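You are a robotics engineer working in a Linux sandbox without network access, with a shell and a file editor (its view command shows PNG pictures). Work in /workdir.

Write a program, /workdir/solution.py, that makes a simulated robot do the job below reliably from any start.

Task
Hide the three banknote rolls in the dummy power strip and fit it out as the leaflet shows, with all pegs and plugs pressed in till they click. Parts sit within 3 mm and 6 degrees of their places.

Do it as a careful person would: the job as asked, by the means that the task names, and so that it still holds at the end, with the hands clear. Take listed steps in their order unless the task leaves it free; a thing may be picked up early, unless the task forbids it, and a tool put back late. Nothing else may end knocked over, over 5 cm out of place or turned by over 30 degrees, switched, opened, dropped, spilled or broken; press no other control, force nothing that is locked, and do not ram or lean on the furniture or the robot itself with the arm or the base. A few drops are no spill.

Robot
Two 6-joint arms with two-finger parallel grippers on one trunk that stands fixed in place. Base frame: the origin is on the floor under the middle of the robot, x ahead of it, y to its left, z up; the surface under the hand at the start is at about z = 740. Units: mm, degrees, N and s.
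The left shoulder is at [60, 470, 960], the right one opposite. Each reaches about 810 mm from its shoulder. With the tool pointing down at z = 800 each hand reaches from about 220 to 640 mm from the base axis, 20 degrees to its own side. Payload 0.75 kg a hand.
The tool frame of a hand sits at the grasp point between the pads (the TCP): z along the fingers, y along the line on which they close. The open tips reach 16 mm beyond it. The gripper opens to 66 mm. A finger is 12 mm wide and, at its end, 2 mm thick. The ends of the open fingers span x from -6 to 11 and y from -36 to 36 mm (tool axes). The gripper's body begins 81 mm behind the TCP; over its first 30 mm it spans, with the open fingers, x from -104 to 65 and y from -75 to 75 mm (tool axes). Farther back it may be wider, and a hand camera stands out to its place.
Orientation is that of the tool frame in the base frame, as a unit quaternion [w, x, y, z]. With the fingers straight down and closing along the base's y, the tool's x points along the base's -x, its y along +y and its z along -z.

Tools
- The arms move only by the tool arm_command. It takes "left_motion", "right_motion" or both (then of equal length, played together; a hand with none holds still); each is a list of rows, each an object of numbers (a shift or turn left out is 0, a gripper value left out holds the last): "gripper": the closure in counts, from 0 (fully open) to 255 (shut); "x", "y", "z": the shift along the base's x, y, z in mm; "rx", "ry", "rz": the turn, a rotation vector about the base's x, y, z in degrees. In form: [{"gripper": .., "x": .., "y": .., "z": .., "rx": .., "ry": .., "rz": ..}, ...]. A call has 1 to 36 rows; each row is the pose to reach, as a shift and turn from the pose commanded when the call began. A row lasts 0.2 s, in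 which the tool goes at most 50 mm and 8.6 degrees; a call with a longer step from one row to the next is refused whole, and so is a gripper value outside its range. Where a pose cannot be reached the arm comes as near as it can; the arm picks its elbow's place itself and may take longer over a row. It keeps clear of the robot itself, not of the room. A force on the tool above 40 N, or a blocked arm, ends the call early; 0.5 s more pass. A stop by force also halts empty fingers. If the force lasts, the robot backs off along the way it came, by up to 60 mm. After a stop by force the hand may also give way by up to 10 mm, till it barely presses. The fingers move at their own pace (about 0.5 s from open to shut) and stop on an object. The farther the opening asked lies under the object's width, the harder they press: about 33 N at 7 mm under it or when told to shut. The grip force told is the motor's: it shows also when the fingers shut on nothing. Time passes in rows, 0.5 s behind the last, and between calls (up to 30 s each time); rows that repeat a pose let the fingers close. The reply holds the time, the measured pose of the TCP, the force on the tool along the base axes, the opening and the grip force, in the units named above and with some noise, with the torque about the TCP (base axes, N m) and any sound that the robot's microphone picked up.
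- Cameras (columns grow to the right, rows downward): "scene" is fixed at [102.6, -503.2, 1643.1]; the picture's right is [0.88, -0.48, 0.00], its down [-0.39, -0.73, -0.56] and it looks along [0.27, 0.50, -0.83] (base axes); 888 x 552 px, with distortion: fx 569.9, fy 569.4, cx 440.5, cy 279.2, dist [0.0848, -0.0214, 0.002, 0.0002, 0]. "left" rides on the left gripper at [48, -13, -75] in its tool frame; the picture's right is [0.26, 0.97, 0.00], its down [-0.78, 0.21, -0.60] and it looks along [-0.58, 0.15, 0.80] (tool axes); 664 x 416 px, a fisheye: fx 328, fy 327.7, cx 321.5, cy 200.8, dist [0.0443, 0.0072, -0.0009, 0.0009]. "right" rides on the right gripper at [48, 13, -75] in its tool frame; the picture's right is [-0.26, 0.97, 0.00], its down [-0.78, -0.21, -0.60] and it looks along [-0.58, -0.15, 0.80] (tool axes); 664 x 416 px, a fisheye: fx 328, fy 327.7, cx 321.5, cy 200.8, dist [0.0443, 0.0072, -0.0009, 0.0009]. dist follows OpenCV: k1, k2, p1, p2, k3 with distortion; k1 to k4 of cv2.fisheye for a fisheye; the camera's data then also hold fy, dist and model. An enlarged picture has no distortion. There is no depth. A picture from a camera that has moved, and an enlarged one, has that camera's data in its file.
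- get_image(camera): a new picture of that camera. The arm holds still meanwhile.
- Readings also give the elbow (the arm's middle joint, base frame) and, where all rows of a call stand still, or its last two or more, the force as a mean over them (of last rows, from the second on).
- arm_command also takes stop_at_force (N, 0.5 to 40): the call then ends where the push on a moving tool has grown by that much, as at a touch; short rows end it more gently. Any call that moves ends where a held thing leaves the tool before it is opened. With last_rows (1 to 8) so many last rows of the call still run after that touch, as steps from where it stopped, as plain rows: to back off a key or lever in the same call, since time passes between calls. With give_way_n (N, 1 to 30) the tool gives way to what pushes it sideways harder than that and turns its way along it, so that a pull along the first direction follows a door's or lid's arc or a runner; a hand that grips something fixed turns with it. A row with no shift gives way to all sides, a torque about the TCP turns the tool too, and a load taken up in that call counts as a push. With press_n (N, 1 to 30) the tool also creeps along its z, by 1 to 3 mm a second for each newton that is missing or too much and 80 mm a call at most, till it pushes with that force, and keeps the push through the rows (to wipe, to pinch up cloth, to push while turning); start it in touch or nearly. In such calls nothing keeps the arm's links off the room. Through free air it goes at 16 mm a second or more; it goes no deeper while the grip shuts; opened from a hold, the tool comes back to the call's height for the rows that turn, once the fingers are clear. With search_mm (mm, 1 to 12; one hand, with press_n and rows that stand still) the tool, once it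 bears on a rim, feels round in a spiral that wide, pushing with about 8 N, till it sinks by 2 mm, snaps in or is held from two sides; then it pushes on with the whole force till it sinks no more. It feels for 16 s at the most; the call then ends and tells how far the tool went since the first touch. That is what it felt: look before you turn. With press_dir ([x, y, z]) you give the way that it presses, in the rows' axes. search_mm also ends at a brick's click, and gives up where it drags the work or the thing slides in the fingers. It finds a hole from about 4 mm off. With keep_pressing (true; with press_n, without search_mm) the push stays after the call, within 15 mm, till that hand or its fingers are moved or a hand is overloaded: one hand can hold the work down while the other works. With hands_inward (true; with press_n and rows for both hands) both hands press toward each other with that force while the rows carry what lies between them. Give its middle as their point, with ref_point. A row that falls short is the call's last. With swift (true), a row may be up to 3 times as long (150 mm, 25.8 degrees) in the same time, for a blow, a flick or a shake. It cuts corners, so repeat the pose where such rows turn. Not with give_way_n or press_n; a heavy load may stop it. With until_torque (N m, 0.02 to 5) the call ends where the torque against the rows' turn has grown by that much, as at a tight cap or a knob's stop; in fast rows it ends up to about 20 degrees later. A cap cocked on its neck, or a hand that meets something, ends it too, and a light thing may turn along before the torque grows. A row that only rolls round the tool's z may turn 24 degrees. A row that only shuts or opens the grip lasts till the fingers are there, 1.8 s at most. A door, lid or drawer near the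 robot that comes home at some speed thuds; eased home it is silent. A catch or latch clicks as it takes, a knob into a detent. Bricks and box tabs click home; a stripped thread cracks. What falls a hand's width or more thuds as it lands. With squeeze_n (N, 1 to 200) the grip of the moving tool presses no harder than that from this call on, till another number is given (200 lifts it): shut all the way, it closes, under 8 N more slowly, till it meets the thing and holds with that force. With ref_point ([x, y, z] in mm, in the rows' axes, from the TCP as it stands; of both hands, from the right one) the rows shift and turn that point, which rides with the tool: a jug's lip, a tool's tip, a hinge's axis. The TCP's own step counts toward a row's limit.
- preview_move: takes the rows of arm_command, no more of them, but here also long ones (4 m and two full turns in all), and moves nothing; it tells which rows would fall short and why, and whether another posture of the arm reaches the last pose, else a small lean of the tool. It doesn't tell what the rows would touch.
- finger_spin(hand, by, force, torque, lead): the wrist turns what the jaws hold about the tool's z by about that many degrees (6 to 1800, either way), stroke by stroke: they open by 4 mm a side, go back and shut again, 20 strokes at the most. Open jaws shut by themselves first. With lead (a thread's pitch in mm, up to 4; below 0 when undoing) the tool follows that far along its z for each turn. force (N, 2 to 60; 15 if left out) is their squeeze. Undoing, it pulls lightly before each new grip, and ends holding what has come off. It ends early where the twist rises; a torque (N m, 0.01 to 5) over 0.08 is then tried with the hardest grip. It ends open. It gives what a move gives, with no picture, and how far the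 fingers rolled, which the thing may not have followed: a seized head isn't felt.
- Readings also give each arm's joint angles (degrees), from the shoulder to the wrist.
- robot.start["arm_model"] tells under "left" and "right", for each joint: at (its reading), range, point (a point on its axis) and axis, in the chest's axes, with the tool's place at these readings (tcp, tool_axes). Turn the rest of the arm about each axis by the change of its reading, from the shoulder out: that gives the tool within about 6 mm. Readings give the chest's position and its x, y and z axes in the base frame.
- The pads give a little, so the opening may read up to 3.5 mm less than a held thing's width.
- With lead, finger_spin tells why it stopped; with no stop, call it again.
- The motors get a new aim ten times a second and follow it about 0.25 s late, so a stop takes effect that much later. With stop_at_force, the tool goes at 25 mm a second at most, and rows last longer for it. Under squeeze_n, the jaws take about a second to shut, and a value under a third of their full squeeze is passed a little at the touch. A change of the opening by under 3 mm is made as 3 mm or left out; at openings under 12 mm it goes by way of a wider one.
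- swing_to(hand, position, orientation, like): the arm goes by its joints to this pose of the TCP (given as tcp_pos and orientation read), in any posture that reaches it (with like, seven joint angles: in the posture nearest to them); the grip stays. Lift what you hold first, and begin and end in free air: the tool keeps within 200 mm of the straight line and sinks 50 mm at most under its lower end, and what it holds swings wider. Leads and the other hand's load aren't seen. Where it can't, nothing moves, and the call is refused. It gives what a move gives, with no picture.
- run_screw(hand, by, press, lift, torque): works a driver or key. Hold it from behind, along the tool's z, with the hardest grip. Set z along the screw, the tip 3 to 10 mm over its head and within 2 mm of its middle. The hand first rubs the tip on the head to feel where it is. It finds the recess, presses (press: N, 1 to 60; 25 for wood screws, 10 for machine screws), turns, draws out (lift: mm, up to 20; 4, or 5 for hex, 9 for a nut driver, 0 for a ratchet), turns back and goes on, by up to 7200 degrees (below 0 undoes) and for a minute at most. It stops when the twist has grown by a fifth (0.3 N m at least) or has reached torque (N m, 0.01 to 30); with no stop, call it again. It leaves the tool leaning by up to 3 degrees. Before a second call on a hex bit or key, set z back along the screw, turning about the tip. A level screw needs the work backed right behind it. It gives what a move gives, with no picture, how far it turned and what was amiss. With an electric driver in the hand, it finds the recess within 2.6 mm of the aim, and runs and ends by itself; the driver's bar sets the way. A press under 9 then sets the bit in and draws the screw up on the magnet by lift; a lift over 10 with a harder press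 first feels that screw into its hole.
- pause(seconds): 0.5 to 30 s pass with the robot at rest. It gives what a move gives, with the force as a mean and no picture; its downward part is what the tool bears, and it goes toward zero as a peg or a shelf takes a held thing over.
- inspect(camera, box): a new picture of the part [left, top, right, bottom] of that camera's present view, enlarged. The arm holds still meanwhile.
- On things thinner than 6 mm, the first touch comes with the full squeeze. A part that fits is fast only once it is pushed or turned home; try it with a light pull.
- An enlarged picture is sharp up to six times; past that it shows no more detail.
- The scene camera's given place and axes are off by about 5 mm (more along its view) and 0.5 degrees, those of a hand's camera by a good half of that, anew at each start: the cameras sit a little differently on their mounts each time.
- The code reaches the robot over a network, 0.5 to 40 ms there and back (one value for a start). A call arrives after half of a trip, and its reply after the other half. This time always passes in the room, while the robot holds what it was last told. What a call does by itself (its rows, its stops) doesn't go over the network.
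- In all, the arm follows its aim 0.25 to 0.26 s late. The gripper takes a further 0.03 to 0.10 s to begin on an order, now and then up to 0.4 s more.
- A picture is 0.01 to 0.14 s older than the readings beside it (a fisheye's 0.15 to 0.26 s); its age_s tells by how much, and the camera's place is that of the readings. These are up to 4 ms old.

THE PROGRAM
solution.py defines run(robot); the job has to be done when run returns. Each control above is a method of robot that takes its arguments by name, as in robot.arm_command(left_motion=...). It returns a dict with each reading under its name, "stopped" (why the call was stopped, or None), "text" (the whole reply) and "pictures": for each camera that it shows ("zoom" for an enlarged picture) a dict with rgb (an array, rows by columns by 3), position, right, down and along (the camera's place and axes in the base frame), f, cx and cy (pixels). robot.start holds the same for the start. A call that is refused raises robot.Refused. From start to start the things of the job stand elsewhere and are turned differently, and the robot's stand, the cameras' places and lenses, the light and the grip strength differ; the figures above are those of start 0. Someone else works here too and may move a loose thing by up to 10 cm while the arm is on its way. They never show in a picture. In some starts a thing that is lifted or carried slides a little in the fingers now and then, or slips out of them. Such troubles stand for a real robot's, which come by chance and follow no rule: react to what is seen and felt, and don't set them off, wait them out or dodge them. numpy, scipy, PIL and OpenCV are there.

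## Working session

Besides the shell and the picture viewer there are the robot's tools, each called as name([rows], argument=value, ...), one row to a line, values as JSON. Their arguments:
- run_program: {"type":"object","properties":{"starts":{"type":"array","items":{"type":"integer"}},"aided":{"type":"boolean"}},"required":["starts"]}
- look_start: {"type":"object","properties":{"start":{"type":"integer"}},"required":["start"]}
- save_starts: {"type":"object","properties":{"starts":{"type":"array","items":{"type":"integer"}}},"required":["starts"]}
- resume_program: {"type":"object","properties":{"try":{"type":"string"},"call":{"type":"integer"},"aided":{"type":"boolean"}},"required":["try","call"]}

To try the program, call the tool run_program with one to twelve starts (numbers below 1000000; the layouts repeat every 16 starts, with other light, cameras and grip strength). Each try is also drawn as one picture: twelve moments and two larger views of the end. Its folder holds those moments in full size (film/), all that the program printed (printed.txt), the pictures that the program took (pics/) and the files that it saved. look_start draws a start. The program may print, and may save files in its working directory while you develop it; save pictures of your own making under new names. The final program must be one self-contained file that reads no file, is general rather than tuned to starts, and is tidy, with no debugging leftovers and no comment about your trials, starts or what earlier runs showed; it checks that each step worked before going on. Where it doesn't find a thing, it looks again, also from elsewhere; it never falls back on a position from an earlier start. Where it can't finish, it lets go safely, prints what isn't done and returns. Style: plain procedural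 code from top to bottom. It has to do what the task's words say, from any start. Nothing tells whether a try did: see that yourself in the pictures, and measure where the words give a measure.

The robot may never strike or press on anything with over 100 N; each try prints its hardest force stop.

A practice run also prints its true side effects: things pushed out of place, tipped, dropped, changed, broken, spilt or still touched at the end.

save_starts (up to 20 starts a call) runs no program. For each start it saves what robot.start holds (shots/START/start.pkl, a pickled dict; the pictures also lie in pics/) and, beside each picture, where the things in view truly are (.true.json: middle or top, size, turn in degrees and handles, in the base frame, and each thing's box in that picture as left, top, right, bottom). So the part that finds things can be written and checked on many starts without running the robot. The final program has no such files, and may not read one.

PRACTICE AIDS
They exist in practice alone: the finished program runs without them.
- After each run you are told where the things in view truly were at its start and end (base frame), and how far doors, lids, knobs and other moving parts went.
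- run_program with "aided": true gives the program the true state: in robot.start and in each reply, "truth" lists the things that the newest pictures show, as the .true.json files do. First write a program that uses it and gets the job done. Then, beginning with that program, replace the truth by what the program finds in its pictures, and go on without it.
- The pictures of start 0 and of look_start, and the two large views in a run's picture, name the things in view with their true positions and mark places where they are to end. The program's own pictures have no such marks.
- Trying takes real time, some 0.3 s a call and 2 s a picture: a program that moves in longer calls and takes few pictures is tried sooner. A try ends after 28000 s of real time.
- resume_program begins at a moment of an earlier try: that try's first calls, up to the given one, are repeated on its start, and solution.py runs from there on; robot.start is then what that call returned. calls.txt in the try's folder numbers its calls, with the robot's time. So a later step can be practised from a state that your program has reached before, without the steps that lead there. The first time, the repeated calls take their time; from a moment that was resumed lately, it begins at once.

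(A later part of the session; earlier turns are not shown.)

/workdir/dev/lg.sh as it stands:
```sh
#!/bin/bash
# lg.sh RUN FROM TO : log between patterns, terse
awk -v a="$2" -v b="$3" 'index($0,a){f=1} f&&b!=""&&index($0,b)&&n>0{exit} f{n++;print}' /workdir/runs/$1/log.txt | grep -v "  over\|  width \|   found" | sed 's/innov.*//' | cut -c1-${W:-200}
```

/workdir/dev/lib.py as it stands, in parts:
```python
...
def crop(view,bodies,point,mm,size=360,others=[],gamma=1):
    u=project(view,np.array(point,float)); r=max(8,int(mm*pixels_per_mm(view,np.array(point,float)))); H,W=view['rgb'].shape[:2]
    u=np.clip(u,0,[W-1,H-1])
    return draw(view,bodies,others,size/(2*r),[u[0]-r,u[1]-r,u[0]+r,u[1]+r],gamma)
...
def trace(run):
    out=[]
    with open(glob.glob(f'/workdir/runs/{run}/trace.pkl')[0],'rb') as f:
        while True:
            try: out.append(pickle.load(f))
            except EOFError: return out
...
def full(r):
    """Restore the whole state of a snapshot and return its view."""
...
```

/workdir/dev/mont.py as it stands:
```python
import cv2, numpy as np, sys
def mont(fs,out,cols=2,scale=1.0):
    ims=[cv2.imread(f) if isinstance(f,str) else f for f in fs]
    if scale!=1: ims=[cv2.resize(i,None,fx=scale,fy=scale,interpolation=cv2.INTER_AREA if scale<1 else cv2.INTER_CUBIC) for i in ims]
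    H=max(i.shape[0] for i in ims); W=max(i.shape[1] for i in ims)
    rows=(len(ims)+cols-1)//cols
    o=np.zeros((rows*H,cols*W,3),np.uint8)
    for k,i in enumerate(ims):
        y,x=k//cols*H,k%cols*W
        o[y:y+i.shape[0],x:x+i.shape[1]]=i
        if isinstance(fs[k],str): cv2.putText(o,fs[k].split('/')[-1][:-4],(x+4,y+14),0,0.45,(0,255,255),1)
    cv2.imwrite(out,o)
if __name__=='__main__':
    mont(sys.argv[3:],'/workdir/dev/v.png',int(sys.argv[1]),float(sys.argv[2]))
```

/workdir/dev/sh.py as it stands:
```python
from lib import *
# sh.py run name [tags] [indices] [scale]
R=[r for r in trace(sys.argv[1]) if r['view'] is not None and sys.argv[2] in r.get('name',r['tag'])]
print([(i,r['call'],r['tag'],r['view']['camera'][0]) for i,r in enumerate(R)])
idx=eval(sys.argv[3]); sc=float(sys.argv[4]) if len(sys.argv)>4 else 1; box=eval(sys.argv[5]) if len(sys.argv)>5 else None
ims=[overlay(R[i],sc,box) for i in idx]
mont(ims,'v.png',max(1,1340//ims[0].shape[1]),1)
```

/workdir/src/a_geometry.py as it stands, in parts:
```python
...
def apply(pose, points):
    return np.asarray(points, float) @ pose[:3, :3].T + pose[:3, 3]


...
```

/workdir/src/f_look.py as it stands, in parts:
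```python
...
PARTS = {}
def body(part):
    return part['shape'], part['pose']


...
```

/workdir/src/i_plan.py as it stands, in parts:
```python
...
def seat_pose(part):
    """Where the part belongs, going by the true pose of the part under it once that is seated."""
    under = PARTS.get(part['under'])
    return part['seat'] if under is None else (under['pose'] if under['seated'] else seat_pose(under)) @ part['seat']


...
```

```bash
cd /workdir && dev/lg.sh 026_start1 "#635" "#1928" | grep -v "grip \|miss \|widths\|there.* 0\.[89][0-9]*$" | sed 's/stopped in row.*limit at/STOP/; s/stopped in row.*passed/STOP/' | cut -c1-130 | head -130
```

```text
=== #635 left peg clock 1046.8 cpu 100.28
left peg 0 1046.8
   close left peg 0.94 1.0
   off seat [-108.74 -536.32  -46.17   66.61   60.55    3.82] 0
   plan 3.25 8 6 [('right', ([ 0.06, -0.06, -1.  ]))] [-107.66 -389.61    8.87]
   place False 8 0.0 3.38
left peg 1 1100.9
   close left peg 0.89 1.0
   off seat [-171.33 -264.11  -45.62  -78.48    0.02    0.14] 0
   plan 1.62 8 18 [('left', ([ 0.  , -0.4 , -0.92]))] [-170.25 -117.41    9.43]
   there left peg 0.97 0.69
   there left peg 0.98 0.79
   place True 8 1.61 1.12
   settle 0 0.18 [0. 0.]
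   thumb left 0.0 330.0 0.01
   stands [-0.15 -2.08 12.96  0.62 -0.25  0.  ]
   touch [[-0.07  0.08  1.86]]
   push 10 None read [-0.8   0.69 13.16  0.26  0.28 -0.01] [  5.81 141.41  81.51] 0
      #724 arm_command None ['heard: snap']
   push 18 None read [ 7.22 -4.47 18.92  0.35  0.44 -0.01] [  9.76 138.39  69.54] 1
   there left peg 0.87 0.78
   off seat [-0.83  0.22 -3.7  -0.07 -0.21  0.  ] 1
=== #730 right peg clock 1205.7 cpu 113.73
right peg 0 1205.7
   close right peg 0.84 0.98
   off seat [-171.7  -128.28  -45.37  -41.34   80.2    -3.73] 0
   plan 6.35 0 6 [('right', ([ 0.51,  0.07, -0.85]))] [-171.79 -277.32    8.96]
   place False 8 0.0 3.77
right peg 1 1271.4
   close right peg 0.85 1.0
   off seat [-170.27   33.25  -44.97  -40.32  -66.93   -1.19] 0
   plan 1.72 8 18 [('right', ([ 0.33, -0.21, -0.92]))] [-170.36 -115.79    9.36]
   place True 8 0.89 0.98
   settle 0 0.61 [ 0. -0.]
   thumb right -10.0 45.0 0.2
   stands [-0.5   1.38 12.88 -0.41 -0.34 -0.  ]
   touch [[0.56 0.48 1.93]]
   push 10 None read [14.65 10.26 11.51 -0.32  0.4   0.01] [  10.02 -142.2    82.31] 0
   push 18 None read [ 8.76  5.82 19.96 -0.41  0.39  0.01] [  12.4  -139.94   81.45] 0
   push 25 None read [-0.28 -0.86 26.51 -0.19  0.3   0.03] [  15.61 -136.99   80.47] 0
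      #824 arm_command STOP 40 N (the readings are from after the stop); the commanded pose is now the measured one []
   push 30 STOP read [-3.   -3.07 29.26  0.19 -0.33  0.  ] [  17.56 -136.33   60.  ] 0
   off seat [ 0.09 -0.22  4.18  0.01 -0.    0.  ] 1
right peg 2 1377.6
   close right peg 1.07 1.0
   off seat [-0.15  1.33  4.28  0.04 -0.03 -0.06] 1
   thumb right -10.0 45.0 0.21
   stands [-0.03  1.5   4.38  0.11 -0.02 -0.09]
   touch [[1.15 0.82 2.81]]
   push 10 None read [12.6   8.85 12.58 -0.34  0.45 -0.01] [   8.2  -141.35   75.17] 0
   push 18 None read [ 3.34  1.78 19.81 -0.44  0.49 -0.03] [  10.64 -139.55   74.8 ] 0
   push 25 None read [ 1.86  0.66 24.98 -0.43  0.45  0.02] [  15.27 -136.21   59.26] 0
      #841 arm_command STOP 44 N (the readings are from after the stop); the commanded pose is now the measured one []
   push 30 STOP read [-6.41 -6.25 32.75  0.18 -0.35 -0.04] [  16.45 -135.82   60.11] 0
   off seat [-0.28 -0.47  1.11  0.09 -0.07 -0.  ] 2
right peg 3 1417.6
   close right peg 1.1 1.0
   off seat [-0.63  1.26  2.13 -1.92  2.67  0.04] 2
   thumb right -15.0 45.0 0.1
   there right peg 0.8 0.59
   stands [-1.    1.12  1.38 -2.89  4.07  0.1 ]
   touch [[0.67 0.57 3.47]]
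   push 10 None read [-1.07 -0.66 13.   -0.32  0.31  0.  ] [   7.78 -141.39   72.56] 0
      #855 arm_command None ['heard: snap']
   push 18 None read [-1.06 -0.76 19.82 -0.43  0.42  0.04] [  10.53 -139.31   71.89] 1
   off seat [-0.19 -0.54 -1.68  0.11 -0.02  0.  ] 3
   check left peg 0.95 0.83
   check right peg 0.92 0.77
=== #868 charger clock 1479.6 cpu 136.95
charger 0 1479.6
   close charger 1.02 1.0
   off seat [ 144.98 -385.32  -54.36   -6.27  -89.52   -5.71] 0
   plan 3.38 8 36 [('right', ([ 0.34, -0.04, -0.94]))] [ 146.13 -332.99    4.95]
   place False 8 0.0 3.02
charger 1 1542.0
   close charger 0.93 1.0
   off seat [-123.34  -99.58  -46.51   -0.13  -89.59    0.65] 0
   plan 1.26 8 36 [('left', ([ 0.7 ,  0.  , -0.71]))] [-122.19  -47.25   12.8 ]
   there charger 1.0 0.7
   place True 8 0.0 0.59
   settle 0 0.55 [ 0. -0.]
   thumb left -10.0 315.0 0.07
   stands [-0.05 -0.33  7.03 -1.03 -0.48  0.62]
   touch [[ 0.14 -0.23  0.25]]
   push 10 None read [ 7.95 -6.24 13.31  0.13  0.08  0.04] [  8.34  45.84 111.16] 0
   push 18 None read [ 1.58 -1.16 19.98  0.39  0.63 -0.02] [  9.58  44.48 110.92] 0
      #958 arm_command STOP 40 N (the readings are from after the stop); the commanded pose is now the measured one []
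   push 25 STOP  read [-6.98  5.38 26.86 -0.25 -0.21 -0.01] [ 12.14  43.62 112.35] 0
   there charger 0.99 0.67
   off seat [-0.38 -1.45  6.44  1.46 -0.52 -0.45] 1
charger 2 1648.6
   close charger 0.95 0.95
   off seat [-0.25 -1.22  6.23  5.02  0.24  0.88] 1
   thumb left -10.0 315.0 0.08
   stands [-0.3  -1.22  6.16  5.07 -0.28  0.94]
   touch [[-0.1   0.11  0.98]]
   push 10 None read [13.91 -9.38 10.99 -0.02 -0.18  0.09] [  7.84  43.85 111.88] 0
   push 18 None read [ 4.04 -1.15 19.73  0.46  0.53 -0.08] [ 12.79  41.22 110.59] 0
   push 25 None read [-5.36  5.91 28.05  0.08  0.01  0.04] [ 13.16  40.86 110.25] 0
      #976 arm_command STOP 45 N (the readings are from after the stop); the commanded pose is now the measured one []
   push 30 STOP i read [-4.82  5.01 33.49 -0.18 -0.22  0.04] [ 14.03  40.54 111.54] 0
   there charger 0.95 0.64
   off seat [-0.94 -1.41  5.07  0.65 -0.8  -0.56] 2
charger 3 1686.2
   close charger 0.84 0.92
   off seat [-1.23 -1.23  5.58  5.43 -0.02  0.43] 2
   thumb left -10.0 315.0 0.09
   stands [-1.11 -1.32  5.61  5.55 -0.79  0.74]
   touch [[ 0.59 -0.6   0.67]]
   push 10 None read [ 16.14 -10.8   11.9    0.48   0.34   0.05] [  7.88  43.01 111.01] 0
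   push 18 None read [ 0.95  0.91 19.48  0.09 -0.14 -0.03] [  9.79  41.83 110.45] 0
   push 25 None read [-3.78  4.1  28.95  0.17  0.09 -0.07] [ 10.35  40.83 110.05] 0
      #993 arm_command STOP 45 N (the readings are from after the stop); the commanded pose is now the measured one []
   push 30 STOP i read [-7.87  7.85 30.9  -0.26 -0.23  0.04] [ 10.73  40.97 112.02] 0
   there charger 0.94 0.7
   off seat [-0.74 -1.33  5.27  0.67 -0.79 -0.63] 3
charger 4 1722.8
   close charger 0.82 0.93
   off seat [-1.5  -1.21  5.62  5.35  0.76  0.53] 3
   thumb left -10.0 315.0 0.09
   stands [-0.89 -1.3   5.42  5.5  -0.78  0.78]
   touch [[ 0.45 -0.25  1.12]]
   push 10 None read [ 15.4  -10.86  12.01   0.44   0.38   0.02] [  7.98  43.37 111.27] 0
   push 18 None read [ 0.7   0.65 19.67 -0.06 -0.1   0.08] [  8.55  43.12 110.86] 0
   push 25 None read [-5.58  5.16 27.76  0.02 -0.13 -0.01] [  8.24  43.03 109.97] 0
      #1010 arm_command STOP 42 N (the readings are from after the stop); the commanded pose is now the measured one []
   push 30 STOP i read [-8.6   7.02 29.41 -0.22 -0.26 -0.01] [  9.46  42.72 112.7 ] 0
   there charger 0.92 0.7
   off seat [-1.14 -1.02  4.86  0.77 -0.88 -0.45] 4
charger 5 1759.1
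```

```bash
cd /workdir/dev && python sh.py 026_start0 "peg" "[]" 2>/dev/null | cut -c1-1800
```

```text
[(0, 656, 'watch', 'r'), (1, 661, 'watch', 'r'), (2, 666, 'load', 'r'), (3, 668, 'load', 'r'), (4, 673, 'load', 'r'), (5, 677, 'load', 'r'), (6, 691, 'watch', 'l'), (7, 695, 'watch', 'l'), (8, 704, 'load', 'l'), (9, 706, 'load', 'l'), (10, 710, 'load', 'l'), (11, 714, 'load', 'l'), (12, 719, 'load', 'l'), (13, 723, 'load', 'l'), (14, 734, 'load', 'l'), (15, 753, 'watch', 'l'), (16, 767, 'watch', 'l'), (17, 774, 'watch', 'r'), (18, 777, 'watch', 'r'), (19, 783, 'load', 'r'), (20, 786, 'load', 'r'), (21, 789, 'load', 'r'), (22, 793, 'load', 'r'), (23, 806, 'watch', 'r'), (24, 810, 'watch', 'r'), (25, 818, 'load', 'r'), (26, 820, 'load', 'r'), (27, 825, 'load', 'r'), (28, 829, 'load', 'r'), (29, 834, 'load', 'r'), (30, 837, 'load', 'r'), (31, 855, 'watch', 'r'), (32, 901, 'watch', 'l'), (33, 906, 'watch', 'l'), (34, 917, 'load', 'l'), (35, 919, 'load', 'l'), (36, 924, 'load', 'l'), (37, 927, 'load', 'l'), (38, 948, 'watch', 'l'), (39, 962, 'watch', 'l'), (40, 972, 'watch', 'l'), (41, 984, 'watch', 'l'), (42, 991, 'watch', 'r'), (43, 995, 'watch', 'r'), (44, 1007, 'load', 'r'), (45, 1010, 'load', 'r'), (46, 1015, 'load', 'r'), (47, 1019, 'load', 'r'), (48, 1034, 'watch', 'r'), (49, 1038, 'watch', 'r'), (50, 1046, 'load', 'r'), (51, 1049, 'load', 'r'), (52, 1052, 'load', 'r'), (53, 1055, 'load', 'r'), (54, 1075, 'watch', 'r'), (55, 1085, 'watch', 'r'), (56, 1100, 'watch', 'r'), (57, 1145, 'watch', 'r'), (58, 1147, 'watch', 'r'), (59, 1156, 'load', 'r'), (60, 1158, 'load', 'r'), (61, 1163, 'load', 'r'), (62, 1167, 'load', 'r'), (63, 1187, 'watch', 'r'), (64, 1202, 'watch', 'r'), (65, 1212, 'watch', 'r'), (66, 1228, 'watch', 'r'), (67, 1232, 'watch', 'r'), (68, 1247, 'watch',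 'r')]
```

```bash
cd /workdir && ls old; for r in runs/0{09,1,20,21}*; do echo -n "$r:$(grep -c 'push' $r/log.txt 2>/dev/null) "; done; echo; f=$(grep -l "def push" runs/0*/solution.py | head -30); for x in $f; do echo $x $(awk '/^def push/{f=1;print;next} f&&/^def /{exit} f' $x | md5sum | cut -c1-6); done | head -20; cat dev/e8.py
```

```text
a_geometry.py
b_parts.py
c_vision.py
d_kinematics.py
e_arms.py
f_look.py
g_space.py
h_find.py
i_plan.py
j_handle.py
k_job.py
src_016
src_024
runs/009_start4: runs/010_start0:0 runs/010_start9:0 runs/011_start1:0 runs/011_start10:0 runs/011_start11:0 runs/011_start13:0 runs/011_start14:0 runs/011_start15:0 runs/011_start2:0 runs/011_start3:0 runs/011_start4:0 runs/011_start5:0 runs/011_start6:0 runs/011_start7:0 runs/012_start0:0 runs/012_start1:0 runs/013_start1:0 runs/013_start3:0 runs/014_start1:0 runs/014_start3:0 runs/015_start0:0 runs/015_start1:0 runs/016_start1:56 runs/017_start1:6 runs/018_start1:8 runs/019_start1:10 runs/020_start1:20 runs/021_start1:0 
runs/012_start0/solution.py d2f05f
runs/012_start1/solution.py d2f05f
runs/013_start1/solution.py d2f05f
runs/013_start3/solution.py d2f05f
runs/014_start1/solution.py e3176b
runs/014_start3/solution.py e3176b
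runs/015_start0/solution.py e3176b
runs/015_start1/solution.py e3176b
runs/016_start1/solution.py e3176b
runs/017_start1/solution.py c9176b
runs/018_start1/solution.py c9176b
runs/019_start1/solution.py a425d3
runs/020_start1/solution.py b87be0
runs/021_start1/solution.py b87be0
runs/022_start0/solution.py 1a7ecb
runs/022_start1/solution.py 1a7ecb
runs/022_start2/solution.py 1a7ecb
runs/022_start3/solution.py 1a7ecb
runs/022_start4/solution.py 1a7ecb
runs/022_start5/solution.py 1a7ecb


def run(robot):
    robot = Counted(robot)
    begin(robot)
    hand, rows = 'left', []
    def rec(tag, pic=False):
        arm = ARM[hand]; row = dict(tag=tag, aim=arm['aim'].copy(), q=arm['joints'].copy(), w=arm['wrench'].copy(), tool=tool_pose(hand), seen=None, text=LASTTEXT[0])
        if pic:
            view = hand_view(hand); piv = apply(tool_pose(hand), tip)
            step, info, n, share = fit([view], [BOARD], [], piv, spread(5, 1.5))
            row['seen'] = -step; row['share'] = share
        rows.append(row); pickle.dump((rows, state()), open('rows.pkl', 'wb'))
        if tag[0] != 'free': say(tag, 'w', row['w'] * [1, 1, 1, .001, .001, .001], 'lead', lead(hand), 'off', misses({hand: goal}, {hand: tip})[0], step_between(goal, tool_pose(hand))[3:], 'seen', row['seen'], row.get('share'))
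    LASTTEXT = ['']
    raw = robot.robot
    class Keep:
        Refused = raw.Refused
        def __getattr__(self, name):
            def f(**kw):
                r = getattr(raw, name)(**kw)
                if name == 'arm_command': LASTTEXT[0] = r['text']
                return r
            return f
    robot.robot = Keep()
    tip = np.array([-0.7, 0, 16.0])
    for point, yaw, tilt in (((150, 340, -8), -8, -22), ((-150, -130, 0), -60, -35)):
        if point[0] < 0: point = (-60, -190, 0); point = (-138, 0, 0)
        goal = shift(point) @ turn(EZ, yaw) @ turn(EY, tilt) @ DOWNWARD @ shift(-tip)
        say('goal', strain(hand, goal), joints_for(hand, goal), goal[:3, 2])
        up = lambda h: {hand: shift(0, 0, h) @ goal}
        PARTS['deck']['pose'] = PARTS['deck']['homes'][0]; PARTS['frame']['pose'] = PARTS['frame']['homes'][0]
        approach(up(60), 14)
        look(hand)
        base = ARM[hand]['aim'].copy()
        for k in range(24):
            aim = base + RANDOM.normal(size=6) * (0.4, 0.6, 0.6, 0.5, 0.6, 0.5) * (1 if k % 2 else 0.4)
            command({hand: [forward(hand, aim)] * 4}); rec(('free', k))
        if point[0] < 0: break
        for w in (1, 0.4, 0, 'builtin', 'builtin'):
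            straight(up(12), pace=0.5); look(hand)
            settle(up(3), {hand: tip}, 0.5, 4); look(hand)
            nudge(up(-1), {hand: tip}, False)
            rec(('touch', w), True)
            for force in (8, 16, 22) if w != 'builtin' else (8, 16, 24, 30):
                if w == 'builtin':
                    stopped = command({hand: [forward(hand, ARM[hand]['aim'])] * 15}, press_n=force, press_dir=[0, 0, -1], give_way_n=1)
                    say(' | '.join(l for l in LASTTEXT[0].split('\n') if not any(x in l for x in ('right', 'orient', 'joint', 'elbow', 'chest'))))
                else:
                    q = joints_for(hand, shift(0, 0, misses({hand: goal}, {hand: tip})[0, 2]) @ goal)
                    give = -force * np.degrees(jacobian(hand, q, apply(forward(hand, q), tip))[2]) / STIFFNESS * (1, 1, 1, w, w, w)
                    aim = q + sag(hand, q) + give + np.clip(2 * give + idle_lead(hand), -play(hand), play(hand))
                    stopped = command({hand: [forward(hand, p) for p in np.vstack([np.linspace(ARM[hand]['aim'], aim, 4)[1:], aim, aim, aim])]})
                rec((w, force, stopped and stopped[:20]), True)
                if stopped: break
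            if w == 'builtin':
                before = ARM[hand]['joints']
                for k in range(8):
                    command({hand: [shift(0, 0, 20) @ forward(hand, ARM[hand]['aim'])] * 4}); rec(('up', k))
                    if misses({hand: goal}, {hand: tip})[0, 2] > 15: break
                learn_lead(hand, before, 1); rec(('learnt', 0))
            else:
                relax([hand])
            straight(up(35), pace=0.5)
        straight(up(70), pace=0.5)
```

```bash
cd /workdir && awk '/^def push/{f=1;print;next} f&&/^def /{exit} f' runs/016_start1/solution.py; awk '/^def push/{f=1;print;next} f&&/^def /{exit} f' runs/019_start1/solution.py; grep "^STIFF" runs/02[01]_start1/solution.py; grep -v "^left_\|clock" runs/021_start1/log.txt | cut -c1-250 | head -40
```

```text
def push(spots, force):
    """Push straight down with a spot of each tool, with a force that grows to this. Returns whether it clicked."""
    aims = {}
    for hand, spot in spots.items():
        q = ARM[hand]['joints']
        slopes = jacobian(hand, q, apply(forward(hand, q), spot))
        way = np.linalg.solve(slopes.T @ slopes + 0.01 * np.eye(6), slopes.T @ np.r_[-EZ, 0, 0, 0])
        torques = -np.degrees(slopes[2]) * force / 1000
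        aim = q + sag(hand, q) + np.degrees(torques / STIFFNESS) + np.tanh(way / 0.01) * play(hand)
        aims[hand] = [forward(hand, p) for p in np.linspace(ARM[hand]['aim'], aim, 7)[[1, 2, 3, 4, 5, 6, 6, 6]]]
    reply = command(aims)
    say('   push', force, reply['stopped'], [(reply[h + '_ft_force'], apply(tool_pose(h), s)) for h, s in spots.items()], reply.get('sound'))
    return 'click' in reply['text']


def push(hand, tip):
    """Push straight down with the tip, harder and harder, until something clicks. Returns whether it did."""
    clicks = ROBOT['clicks']
    for force in (6, 10, 14, 18, 22, 26, 29, 32, 35, 38, 42):
        slopes = tip_slopes(hand, tip)
        more = np.clip(-force * EZ - felt(hand, tip), (-5, -5, -8), (5, 5, 0)) * (0.7, 0.7, 1)
        step, aim = (slopes * GIVE) @ slopes.T @ more, forward(hand, ARM[hand]['aim'])
        stopped = command({hand: [shift(step * share) @ aim for share in (0.5, 1, 1, 1, 1)]})
        say('   push', force, stopped and stopped[:60], 'step', step, 'read', ARM[hand]['wrench'] * [1, 1, 1, .001, .001, .001], 'felt', felt(hand, tip), apply(tool_pose(hand), tip), ROBOT['clicks'] - clicks)
        if PUSH_LOOK and force in (14, 26, 35):
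            view = hand_view(hand); piv = apply(tool_pose(hand), tip)
            say('      seen', -fit([view], screens_for()[:1] + [body(p) for p in placed_parts() if p['seated']], [], piv, spread(6, 2))[0])
        if stopped or ROBOT['clicks'] > clicks:
            break
    for side in HANDS:
        add_doubt(side, PLACE, 1, 0.1)
    return ROBOT['clicks'] > clicks


PUSH_LOOK = False


runs/020_start1/solution.py:STIFFNESS = np.radians([40, 230, 170, 42, 26, 10]) * 1000
runs/021_start1/solution.py:STIFFNESS = np.radians([40, 230, 170, 42, 26, 10]) * 1000
board True [-522.    -46.24 -750.69]
calib 1.0
calib 0.99
board True [-522.72  -47.18 -751.66]
goal 0.03414070414419397 [28.76 48.3  75.68  1.9  32.28 -2.34] [ 0.33 -0.18 -0.93]
('touch', 1) w [22.06 -5.91 21.52  0.05  1.1   0.  ] lead [ 0.47  1.29  1.29 -0.15 -0.28  0.  ] off [ 7.77 -0.6  10.3 ] [-2.88 -4.06  2.07] seen [-0.01  0.35  0.29  0.09  0.12  0.15] 0.9
(1, 8, None) w [-1.5   4.32 25.17 -0.38  0.25  0.25] lead [ 0.15  2.62  1.   -0.11  0.5  -0.95] off [-5.97  3.21  7.36] [0.52 1.5  0.82] seen [10.26 -0.41  1.76  0.81  0.28  0.15] 0.65
(1, 16, None) w [ 3.25  1.6  35.23 -0.38  0.55  0.2 ] lead [ 0.13  4.05  2.09 -0.48  0.81 -1.16] off [-8.21  3.8   6.41] [0.68 2.35 1.03] seen [14.11 -3.67  0.57  0.04  0.11 -0.93] 0.81
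      #51 arm_command stopped in row 4 (left hand): the force on the tool passed its limit at 47 N (the readings are from after the stop); the commanded pose is now the measured one []
(1, 22, 'stopped in row 4 (le') w [-3.9   1.6  -0.5  -0.05 -0.18  0.  ] lead [0.   1.35 0.28 0.   0.   0.  ] off [-8.37  4.35  7.21] [0.67 2.45 1.17] seen [14.29 -4.2  -0.18  0.15  0.2  -0.88] 0.78
('touch', 0.4) w [18.76 -6.05 16.52  0.    1.    0.  ] lead [ 0.36  1.7   0.67 -0.1   0.03 -0.04] off [ 4.84 -1.23  9.52] [-2.15 -2.4   0.62] seen [ 5.98 -6.32 -3.09  0.3  -0.9   0.28] 0.78
(0.4, 8, None) w [-0.66  2.94 19.44 -0.46  0.07  0.17] lead [ 0.06  2.71  0.69  0.48  1.19 -1.08] off [-3.43  0.87  7.9 ] [ 0.11 -0.03  0.55] seen [14.4  -8.85 -3.63 -0.21 -0.84 -0.99] 0.85
(0.4, 16, None) w [ 1.85  1.4  27.96 -0.54  0.05  0.12] lead [-0.08  4.14  1.37  0.48  1.53 -1.3 ] off [-4.2   1.52  7.52] [0.1  0.42 0.69] seen [10.97 -4.62 -0.37  1.67 -0.5   1.45] 0.65
(0.4, 22, None) w [ 5.86 -1.19 36.01 -0.62  0.31  0.08] lead [-0.13  5.01  2.1   0.02  1.92 -0.76] off [-4.31  1.49  7.11] [-0.    0.56  0.53] seen [12.85 -1.62 -1.43  0.27 -0.5  -0.54] 0.65
('touch', 0) w [ 21.6  -12.9    2.51   0.12   0.4    0.26] lead [-0.42 -0.63  0.51 -0.02  0.31 -0.86] off [ 1.06 -4.05  7.14] [-2.03 -2.58  0.1 ] seen [ 9.48 -3.65 -0.4   0.13  0.02 -0.57] 0.82
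(0, 8, None) w [-1.25  0.04 19.6  -0.29  0.13  0.21] lead [-0.3   2.44  0.77 -1.08  0.99 -0.17] off [-5.29 -1.3   5.06] [-0.8   0.27  0.65] seen [13.37 -3.51  0.99  0.72  0.15 -0.21] 0.72
(0, 16, None) w [-7.95  3.8  34.29 -0.32  0.5   0.3 ] lead [-0.41  4.04  1.01 -0.37  1.12 -0.96] off [-4.86 -0.46  4.09] [-0.47  0.17  0.65] seen [16.   -7.22 -0.47 -0.32 -0.   -1.78] 0.85
      #85 arm_command stopped in row 4 (left hand): the force on the tool passed its limit at 40 N (the readings are from after the stop); the commanded pose is now the measured one []
(0, 22, 'stopped in row 4 (le') w [-1.6   0.2   4.8   0.12  0.03 -0.03] lead [0.   1.31 0.27 0.   0.   0.  ] off [-5.33 -0.46  4.98] [-0.43  0.22  0.57] seen [13.48 -3.    0.8   0.95  0.16 -0.01] 0.7
('touch', 'builtin') w [21.61 -5.61 10.35  0.12  0.81  0.13] lead [ 0.62  0.9   1.17 -0.23 -0.01 -0.16] off [6.31 1.08 8.51] [-1.45 -2.16  0.3 ] seen [1.12 0.72 0.68 0.25 0.1  0.32] 0.76
('builtin', 8, None) w [-1.12  5.69 12.45 -0.23 -0.02 -0.08] lead [ 0.65  0.69  1.77 -0.5  -1.02  0.44] off [5.11 1.47 8.2 ] [-1.07 -1.67  0.07] seen [ 3.16 -1.03  0.01 -0.13  0.03 -0.26] 0.83
('builtin', 16, None) w [-5.01  7.32 18.88 -0.11 -0.05 -0.05] lead [ 0.88 -0.45  3.39 -2.33 -1.98  2.63] off [ 5.2  -0.04  4.38] [-1.25 -0.99 -0.31] seen [ 6.18 -3.11 -0.21 -0.1  -0.04 -0.4 ] 0.82
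('builtin', 24, None) w [-9.38  8.03 30.05  0.24  0.26  0.12] lead [ 0.94 -0.57  3.51 -2.76 -1.88  3.24] off [ 5.17 -0.36  3.98] [-1.38 -1.02 -0.51] seen [ 5.8  -1.64  0.57  0.    0.01 -0.33] 0.84
      #104 arm_command stopped in row 4 (left hand): the force on the tool passed its limit at 40 N (the readings are from after the stop); the commanded pose is now the measured one []
('builtin', 30, 'stopped in row 4 (le') w [-11.31   9.12  34.     0.14   0.1    0.  ] lead [0.   1.3  0.27 0.   0.   0.  ] off [ 5.09 -0.47  5.09] [-1.38 -1.01 -0.51] seen [ 6.48 -2.26 -0.61 -0.23  0.07 -0.78] 0.84
('up', 0) w [ 5.61 -3.62 -8.51 -0.13 -0.34 -0.04] lead [ 0.06 -0.54  0.3  -0.1   0.33  0.11] off [-0.28  3.01  7.69] [-0.61  0.21 -0.32] seen None None
('up', 1) w [-0.67  0.31 -8.67 -0.18 -0.3   0.03] lead [ 0.09 -0.86  0.21 -0.17  0.33  0.2 ] off [-3.08  4.61 23.99] [-0.38  0.53 -0.11] seen None None
('learnt', 0) w [-0.67  0.31 -8.67 -0.18 -0.3   0.03] lead [ 0.03 -1.23 -0.04 -0.15  0.24  0.2 ] off [-3.08  4.61 23.99] [-0.38  0.53 -0.11] seen None None
('touch', 'builtin') w [ 19.33 -10.91  -2.85  -0.16  -0.18   0.17] lead [-0.11 -0.44  0.31 -0.06  0.56 -0.41] off [ 0.63 -2.55  7.45] [-0.86 -1.5   0.47] seen [ 9.45 -6.48 -1.25 -0.22 -0.1  -0.99] 0.79
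('builtin', 8, None) w [-5.96  4.68  9.95 -0.08 -0.17 -0.09] lead [-0.16 -0.82  0.61  0.6   0.88 -0.45] off [ 1.8  -2.81  5.82] [-0.6  -1.95  0.06] seen [ 9.86 -3.89 -0.79 -0.49 -0.06 -1.47] 0.79
('builtin', 16, None) w [-6.91  4.91 19.69  0.32  0.58  0.01] lead [-0.15 -0.95  0.66  0.61  1.34 -0.44] off [ 2.68 -3.49  5.55] [-0.82 -2.27  0.04] seen [10.54 -5.36 -1.02 -0.39 -0.17 -1.39] 0.89
('builtin', 24, None) w [-8.79  5.76 27.74 -0.01  0.23 -0.03] lead [-0.18 -1.05  0.25  0.68  3.3   0.03] off [ 3.88 -5.5   5.36] [-1.48 -3.59 -0.48] seen [ 9.24 -3.91  1.16  1.19 -0.14  0.78] 0.72
      #124 arm_command stopped in row 5 (left hand): the force on the tool passed its limit at 40 N (the readings are from after the stop); the commanded pose is now the measured one []
('builtin', 30, 'stopped in row 5 (le') w [-9.44  6.22 31.78  0.17  0.21  0.01] lead [0.   1.29 0.27 0.   0.   0.  ] off [ 3.98 -6.08  6.13] [-1.53 -3.69 -0.24] seen [ 6.23 -1.03  3.13  1.25  0.33  1.  ] 0.63
('up', 0) w [ 6.78 -4.23 -8.99 -0.16 -0.33 -0.02] lead [ 0.03 -0.47  0.29 -0.04  0.34  0.02] off [-1.28 -2.99  9.35] [-0.82 -2.55 -0.08] seen None None
('up', 1) w [-0.43  0.74 -8.75 -0.13 -0.3  -0.02] lead [ 0.04 -0.54  0.14  0.1   0.08 -0.18] off [-4.67 -0.98 27.24] [-0.52 -2.21  0.21] seen None None
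('learnt', 0) w [-0.43  0.74 -8.75 -0.13 -0.3  -0.02] lead [ 0.03 -1.22  0.14  0.13  0.24 -0.19] off [-4.67 -0.98 27.24] [-0.52 -2.21  0.21] seen None None
goal inf [  51.33   35.05  110.64   96.74    2.29 -103.49] [ 0.29 -0.5  -0.82]
```

```bash
cd /workdir && grep "===\|push\|thumb\|snap\|off seat\|plan " runs/016_start1/log.txt | awk '/left peg/{f=1} f' | sed 's/stopped in row.*measured one/STOP/' | cut -c1-150 | head -75; awk '/^def put/{f=1;print;next} f&&/^def /{exit} f' runs/016_start1/solution.py; awk '/^def sink/{f=1;print;next} f&&/^def /{exit} f' runs/016_start1/solution.py
```

```text
=== #541 left peg clock 849.5 cpu 1.08
   plan 3.18 8 [('right', ([-0.,  0., -1.]))] [-108.04 -389.13    8.74]
   plan 1.42 8 [('left', ([-0.02, -0.52, -0.86]))] [-169.67 -115.79    7.65]
   thumb left 0.0 330.0 0.01 [0. 0.]
   push 8 None [([-4.2, 2.1, 11.7], ([ -0.08, 148.41,  78.3 ]))] None
   pushed [[0.24 0.09 0.56]]
   push 16 None [([3.9, -2.3, 13.8], ([ -3.18, 150.65,  70.31]))] None
   pushed [[-2.86  2.33 -7.42]]
      #650 arm_command None ['heard: snap']
   push 24 None [([8.7, -5.6, 23.1], ([ -3.33, 150.97,  66.37]))] None
   pushed [[ -3.01   2.65 -11.36]]
   push 32 STOP [([-8.4, 4.4, -0.8], ([ -3.44, 150.56,  66.62]))] None
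   pushed [[ -3.12   2.24 -11.12]]
=== #656 right peg clock 1042.2 cpu 12.2
=== #659 night light clock 1047.1 cpu 12.94
   plan 3.59 8 [('right', ([ 0.05,  0.35, -0.94]))] [  58.25 -211.58   19.53]
=== #706 repeller clock 1170.4 cpu 34.45
   plan 1.31 8 [('right', ([-0.11, -0.61, -0.78]))] [ -37.49 -394.84   17.8 ]
   push 8 None [([-3.5, -2.0, 9.7], ([   1.56, -106.49,   43.48]))] None
   pushed [[-0.26  1.58  2.53]]
   push 16 None [([-0.2, -0.7, 18.8], ([   1.66, -106.5 ,   41.11]))] None
   pushed [[-0.17  1.58  0.16]]
      #749 arm_command None ['heard: snap', 'stops so far: 1, the hardest at 40 N']
   push 24 None [([7.3, 2.0, 25.2], ([   1.84, -106.35,   36.8 ]))] None
   pushed [[ 0.02  1.72 -4.15]]
   push 32 None [([12.2, 4.3, 35.4], ([   2.42, -105.37,   35.18]))] None
   pushed [[ 0.6   2.7  -5.76]]
   thumb right -20.0 45.0 0.11 [ 3.45 -0.03]
   push 8 None [([4.0, 3.0, 11.9], ([   0.13, -108.41,   82.8 ]))] None
   pushed [[-1.88 -1.4  -4.29]]
   push 16 None [([9.4, 8.7, 22.6], ([  -0.73, -109.18,   82.66]))] None
   pushed [[-2.74 -2.17 -4.42]]
   push 24 STOP [([-5.6, -5.2, -0.3], ([  -2.62, -108.52,   83.07]))] None
   pushed [[-4.63 -1.51 -4.02]]
   push 32 STOP [([-2.8, -1.9, 0.0], ([  -6.4 , -110.02,   83.57]))] None
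   pushed [[-8.41 -3.01 -3.52]]
=== #773 charger clock 1280.0 cpu 37.08
   plan 3.37 8 [('right', ([ 0.33, -0.04, -0.94]))] [ 146.96 -332.28    5.01]
   plan 1.31 8 [('left', ([ 0.76,  0.  , -0.65]))] [-120.45  -50.46   12.46]
   push 8 None [([3.9, -8.1, 13.3], ([ 2.58, 52.73, 40.67]))] None
   pushed [[ 1.25  0.13 -0.08]]
   push 16 None [([6.0, -9.2, 13.6], ([-3.01, 57.13, 27.2 ]))] None
   pushed [[ -4.34   4.54 -13.55]]
   push 24 None [([10.9, -13.8, 24.7], ([-2.78, 56.57, 26.64]))] None
   pushed [[ -4.1    3.97 -14.11]]
   push 32 None [([13.2, -17.0, 31.2], ([-2.67, 56.39, 25.87]))] None
   pushed [[ -3.99   3.79 -14.88]]
   thumb left -10.0 315.0 0.06 [ 1.75 -0.02]
   push 8 None [([-1.9, -0.3, 11.8], ([-17.25,  60.56,  83.31]))] None
   pushed [[-1.69 -0.06 -2.84]]
   push 16 None [([1.7, -1.9, 4.1], ([-30.24,  69.21,  56.32]))] None
   pushed [[-14.67   8.59 -29.83]]
   push 24 None [([11.1, -9.1, 28.4], ([-33.71,  69.85,  53.58]))] None
   pushed [[-18.14   9.23 -32.57]]
   push 32 STOP [([-6.2, 5.1, -0.1], ([-34.19,  69.55,  55.06]))] None
   pushed [[-18.63   8.93 -31.09]]
=== #874 adaptor clock 1448.0 cpu 42.2
   plan 5.66 2 [('right', ([-0.1 , -0.14, -0.99]))] [ -13.35 -243.29   15.8 ]
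   plan 3.14 8 [('left', ([ 0.56, -0.33, -0.76]))] [-151.66 -130.3    15.61]
   plan 3.07 8 [('left', ([ 0.67,  0.38, -0.64]))] [-100.47   90.02   15.82]
   push 8 None [([4.9, -6.4, 9.6], ([ 2.46, -1.84, 44.94]))] None
   pushed [[ 1.51 -0.67  3.76]]
   push 16 None [([10.7, -12.1, 17.6], ([ 1.66, -0.95, 42.51]))] None
   pushed [[0.71 0.21 1.33]]
      #996 arm_command None ['heard: snap', 'stops so far: 4, the hardest at 40 N']
   push 24 None [([14.4, -19.3, 24.6], ([ 0.06,  0.73, 39.63]))] None
   pushed [[-0.89  1.89 -1.55]]
   push 32 STOP [([-1.7, 2.0, 1.1], ([ 0.21,  1.08, 40.36]))] None
   pushed [[-0.74  2.24 -0.83]]
   thumb left -20.0 315.0 0.1 [ 3.45 -0.03]
   push 8 None [([9.2, -8.0, 13.6], ([  1.  ,   2.08, 107.6 ]))] None
   pushed [[-1.16  0.39 -0.23]]
   push 16 None [([14.8, -12.8, 21.0], ([ -0.7 ,   2.87, 107.54]))] None
   pushed [[-2.86  1.18 -0.29]]
   push 24 STOP [([-10.3, 8.2, -1.0], ([ -4.82,   4.52, 108.6 ]))] None
def put(part, plan, place):
    """Lower the held part to its place and let go. Returns whether it clicked."""
    hands = holders(part)
    under = PARTS.get(part['under']) if place['seat'] else None
    depth = entry_depth(part) if place['seat'] else 0

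    def target():
        return seat_pose(part) @ place['twin'] if place['seat'] else place['pose']

    def goals(gap):
        return {hand: shift(0, 0, gap) @ target() @ inverse(ARM[hand]['grip']) for hand in hands}

    def spots():
        return {hand: apply(ARM[hand]['grip'], lead_point(part, hand)) for hand in hands}

    def errors():
        return np.array([apply(tool_pose(hand), spot) - apply(goals(0)[hand], spot) for hand, spot in spots().items()])

    if len(hands) == 1:
        moved = approach(goals(depth + 30))
    else:
        moved = straight({hand: shift(0, 0, max(0, goal[2, 3] - tool_pose(hand)[2, 3])) @ tool_pose(hand) for hand, goal in goals(depth + 20).items()}) and straight(goals(depth + 20), pace=0.6)
    for gap in (12, 4):
        if not look_at_load(part, under):
            return False
        say('   at', errors(), [step_between(tool_pose(h), g)[3:] for h, g in goals(0).items()])
        if gap == 12:
            straight(goals(depth + gap), pace=0.5)
        say('   settle', settle(goals(depth + gap), spots(), 0.5, 3), errors())
    clicked = False
    floor = place['lift']
    fine = place['seat'] and not part['name'].startswith('roll')
    for attempt in range(10 if fine else 1):
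        if attempt % 3 == 0 and not look_at_load(part, under):
            return False
        aside = shift(RANDOM.normal(size=2) * 0.15 * min(attempt, 4), 0)
        say('   settle', settle({h: aside @ g for h, g in goals(depth + 1.2).items()}, spots(), 0.25 if fine else 0.7, 6), errors(), aside[:2, 3])
        for gap in (depth - 0.5, depth - 2.5, depth - 4.5, depth - 4.5) if depth else ():
            nudge({h: aside @ g for h, g in goals(max(gap, floor)).items()}, spots(), False)
            say('   enter', gap, errors())
            if errors()[:, 2].max() < depth - 2.5:
                break
        if errors()[:, 2].max() < depth - 2.5:
            break
        if fine and attempt == 0:
            look_at_load(part, under)
    for gap in np.r_[np.arange(depth - 9, floor, -6), floor - 1, floor - 1]:
        nudge(goals(gap), spots(), False)
        say('   down', gap, errors())
    if depth > 10 and not part['name'].startswith(('roll', 'frame', 'left', 'right')):
        for force in (8, 16, 24, 32):
            clicked = push(spots(), force)
            say('   pushed', errors())
            if clicked:
                break
    look_at_load(part, under)
    say('   final', errors())
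    let_go(part, opening_for(dict(plan, room=place['room'])))
    return clicked
```

```bash
cd /workdir/dev && cat > pg.py <<'EOF'
from lib import *
R=[r for r in trace(sys.argv[1]) if r['view'] is not None]
calls=eval(sys.argv[2]); name=sys.argv[3]; mm=float(sys.argv[4]) if len(sys.argv)>4 else 35
ims=[]
for c in calls:
    r=min(R,key=lambda r:abs(r['call']-c)); v=full(r); p=PARTS[r['name']] if r.get('name') in PARTS else PARTS[name]
    pt=apply(seat_pose(p),(0,0,12))
    im=crop(v,[body(p)] if p['pose'] is not None and not os.environ.get('RAW') else [],pt,mm,330,gamma=.7); im=cv2.resize(im,(330,330)); cv2.putText(im,'#%d %s'%(r['call'],r['tag']),(4,14),0,.5,(0,255,0),1); ims.append(im)
    T=r['truth']; T=T['things'] if isinstance(T,dict) else T
    print(r['call'],[(t['name'][:9],t['centre'],t['tilt']) for t in T or [] if any(w in t['name'] for w in sys.argv[5:])])
mont(ims,'v.png',4,1)
EOF
python pg.py 026_start0 "[723,734,753,767,899,837,855,1052,1075,1167,1187,1202]" "left peg" 35 peg frame deck
```

```text
723 [('socket de', [479.0, 0.0, 782.0], 0), ('face fram', [479.0, 1.0, 796.0], 0), ('locking p', [478.0, 148.0, 830.0], 10), ('locking p', [373.0, -304.0, 757.0], 90)]
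734 [('socket de', [479.0, 0.0, 782.0], 0), ('face fram', [479.0, 1.0, 796.0], 0), ('locking p', [479.0, 147.0, 824.0], 10), ('locking p', [373.0, -304.0, 757.0], 90)]
753 [('socket de', [478.0, -1.0, 782.0], 0), ('face fram', [479.0, 0.0, 796.0], 0), ('locking p', [480.0, 149.0, 805.0], 10), ('locking p', [373.0, -305.0, 757.0], 90)]
767 [('socket de', [479.0, -1.0, 782.0], 0), ('face fram', [479.0, -2.0, 796.0], 0), ('locking p', [481.0, 145.0, 803.0], 10), ('locking p', [373.0, -305.0, 757.0], 90)]
899 [('socket de', [479.0, -1.0, 782.0], 0), ('face fram', [480.0, -1.0, 796.0], 0), ('locking p', [481.0, 146.0, 803.0], 10), ('locking p', [554.0, -97.0, 754.0], 75)]
837 [('socket de', [479.0, -1.0, 782.0], 0), ('face fram', [479.0, -2.0, 796.0], 0), ('locking p', [481.0, 145.0, 803.0], 10), ('locking p', [480.0, -148.0, 831.0], 10)]
855 [('socket de', [479.0, -1.0, 782.0], 0), ('face fram', [480.0, -1.0, 796.0], 0), ('locking p', [481.0, 146.0, 803.0], 10), ('locking p', [554.0, -97.0, 754.0], 75)]
1052 [('socket de', [479.0, -1.0, 782.0], 0), ('face fram', [480.0, -1.0, 796.0], 0), ('locking p', [480.0, 147.0, 791.0], 0), ('locking p', [480.0, -150.0, 838.0], 1)]
1075 [('socket de', [480.0, -1.0, 782.0], 0), ('face fram', [480.0, 0.0, 796.0], 0), ('locking p', [480.0, 147.0, 791.0], 0), ('locking p', [481.0, -147.0, 804.0], 8)]
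1167 [('socket de', [480.0, -4.0, 793.0], 4), ('face fram', [480.0, -3.0, 807.0], 4), ('locking p', [481.0, -148.0, 829.0], 9)]
1187 [('socket de', [480.0, -2.0, 786.0], 1), ('face fram', [480.0, -1.0, 800.0], 1), ('locking p', [481.0, -148.0, 811.0], 10)]
1202 [('socket de', [480.0, -1.0, 786.0], 1), ('face fram', [480.0, 0.0, 800.0], 1), ('locking p', [481.0, -147.0, 811.0], 6)]
```

View /workdir/dev/v.png

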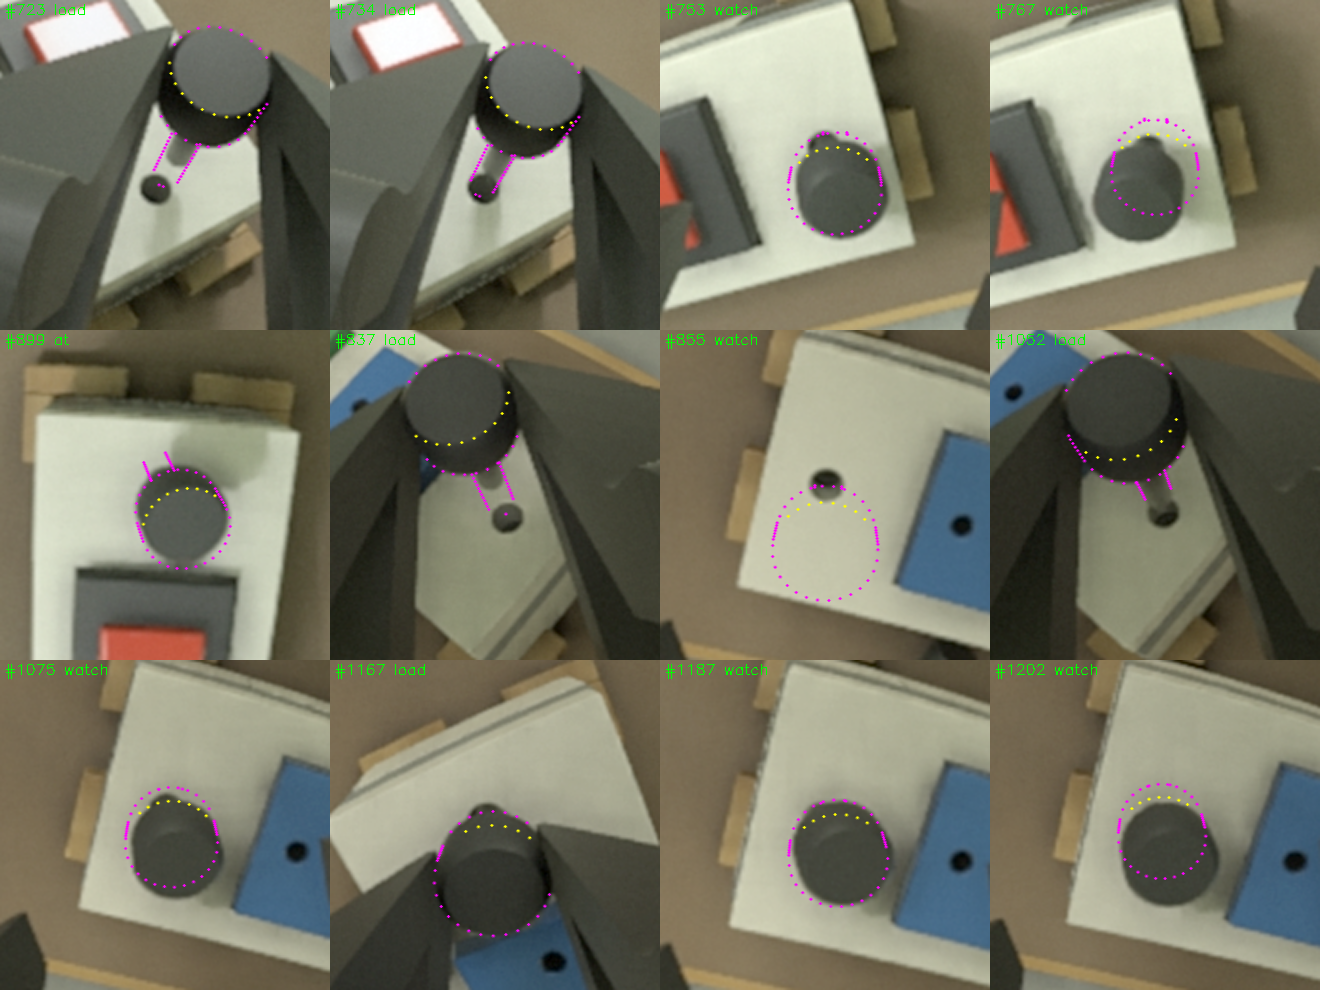

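```bash
cd /workdir/dev && cat > pg2.py <<'EOF'
from lib import *
ims=[]
for run,calls in eval(sys.argv[1]):
  R=[r for r in trace(run) if r['view'] is not None and r.get('name') in ('left peg','right peg')]
  for c in calls:
    r=min(R,key=lambda r:abs(r['call']-c)); v=full(r); p=PARTS[r['name']]
    pt=apply(p['pose'],(0,0,-10))
    im=crop(v,[],pt,28,330,gamma=.8); im=cv2.resize(im,(330,330)); cv2.putText(im,'#%d %s'%(r['call'],r['tag']),(4,14),0,.5,(0,255,0),1); ims.append(im)
mont(ims,'v.png',4,1)
EOF
python pg2.py "[('026_start0',[661,695,704,706,710,818,820,825]),('026_start1',[645,680,690,697])]"
```

```text
(no output)
```

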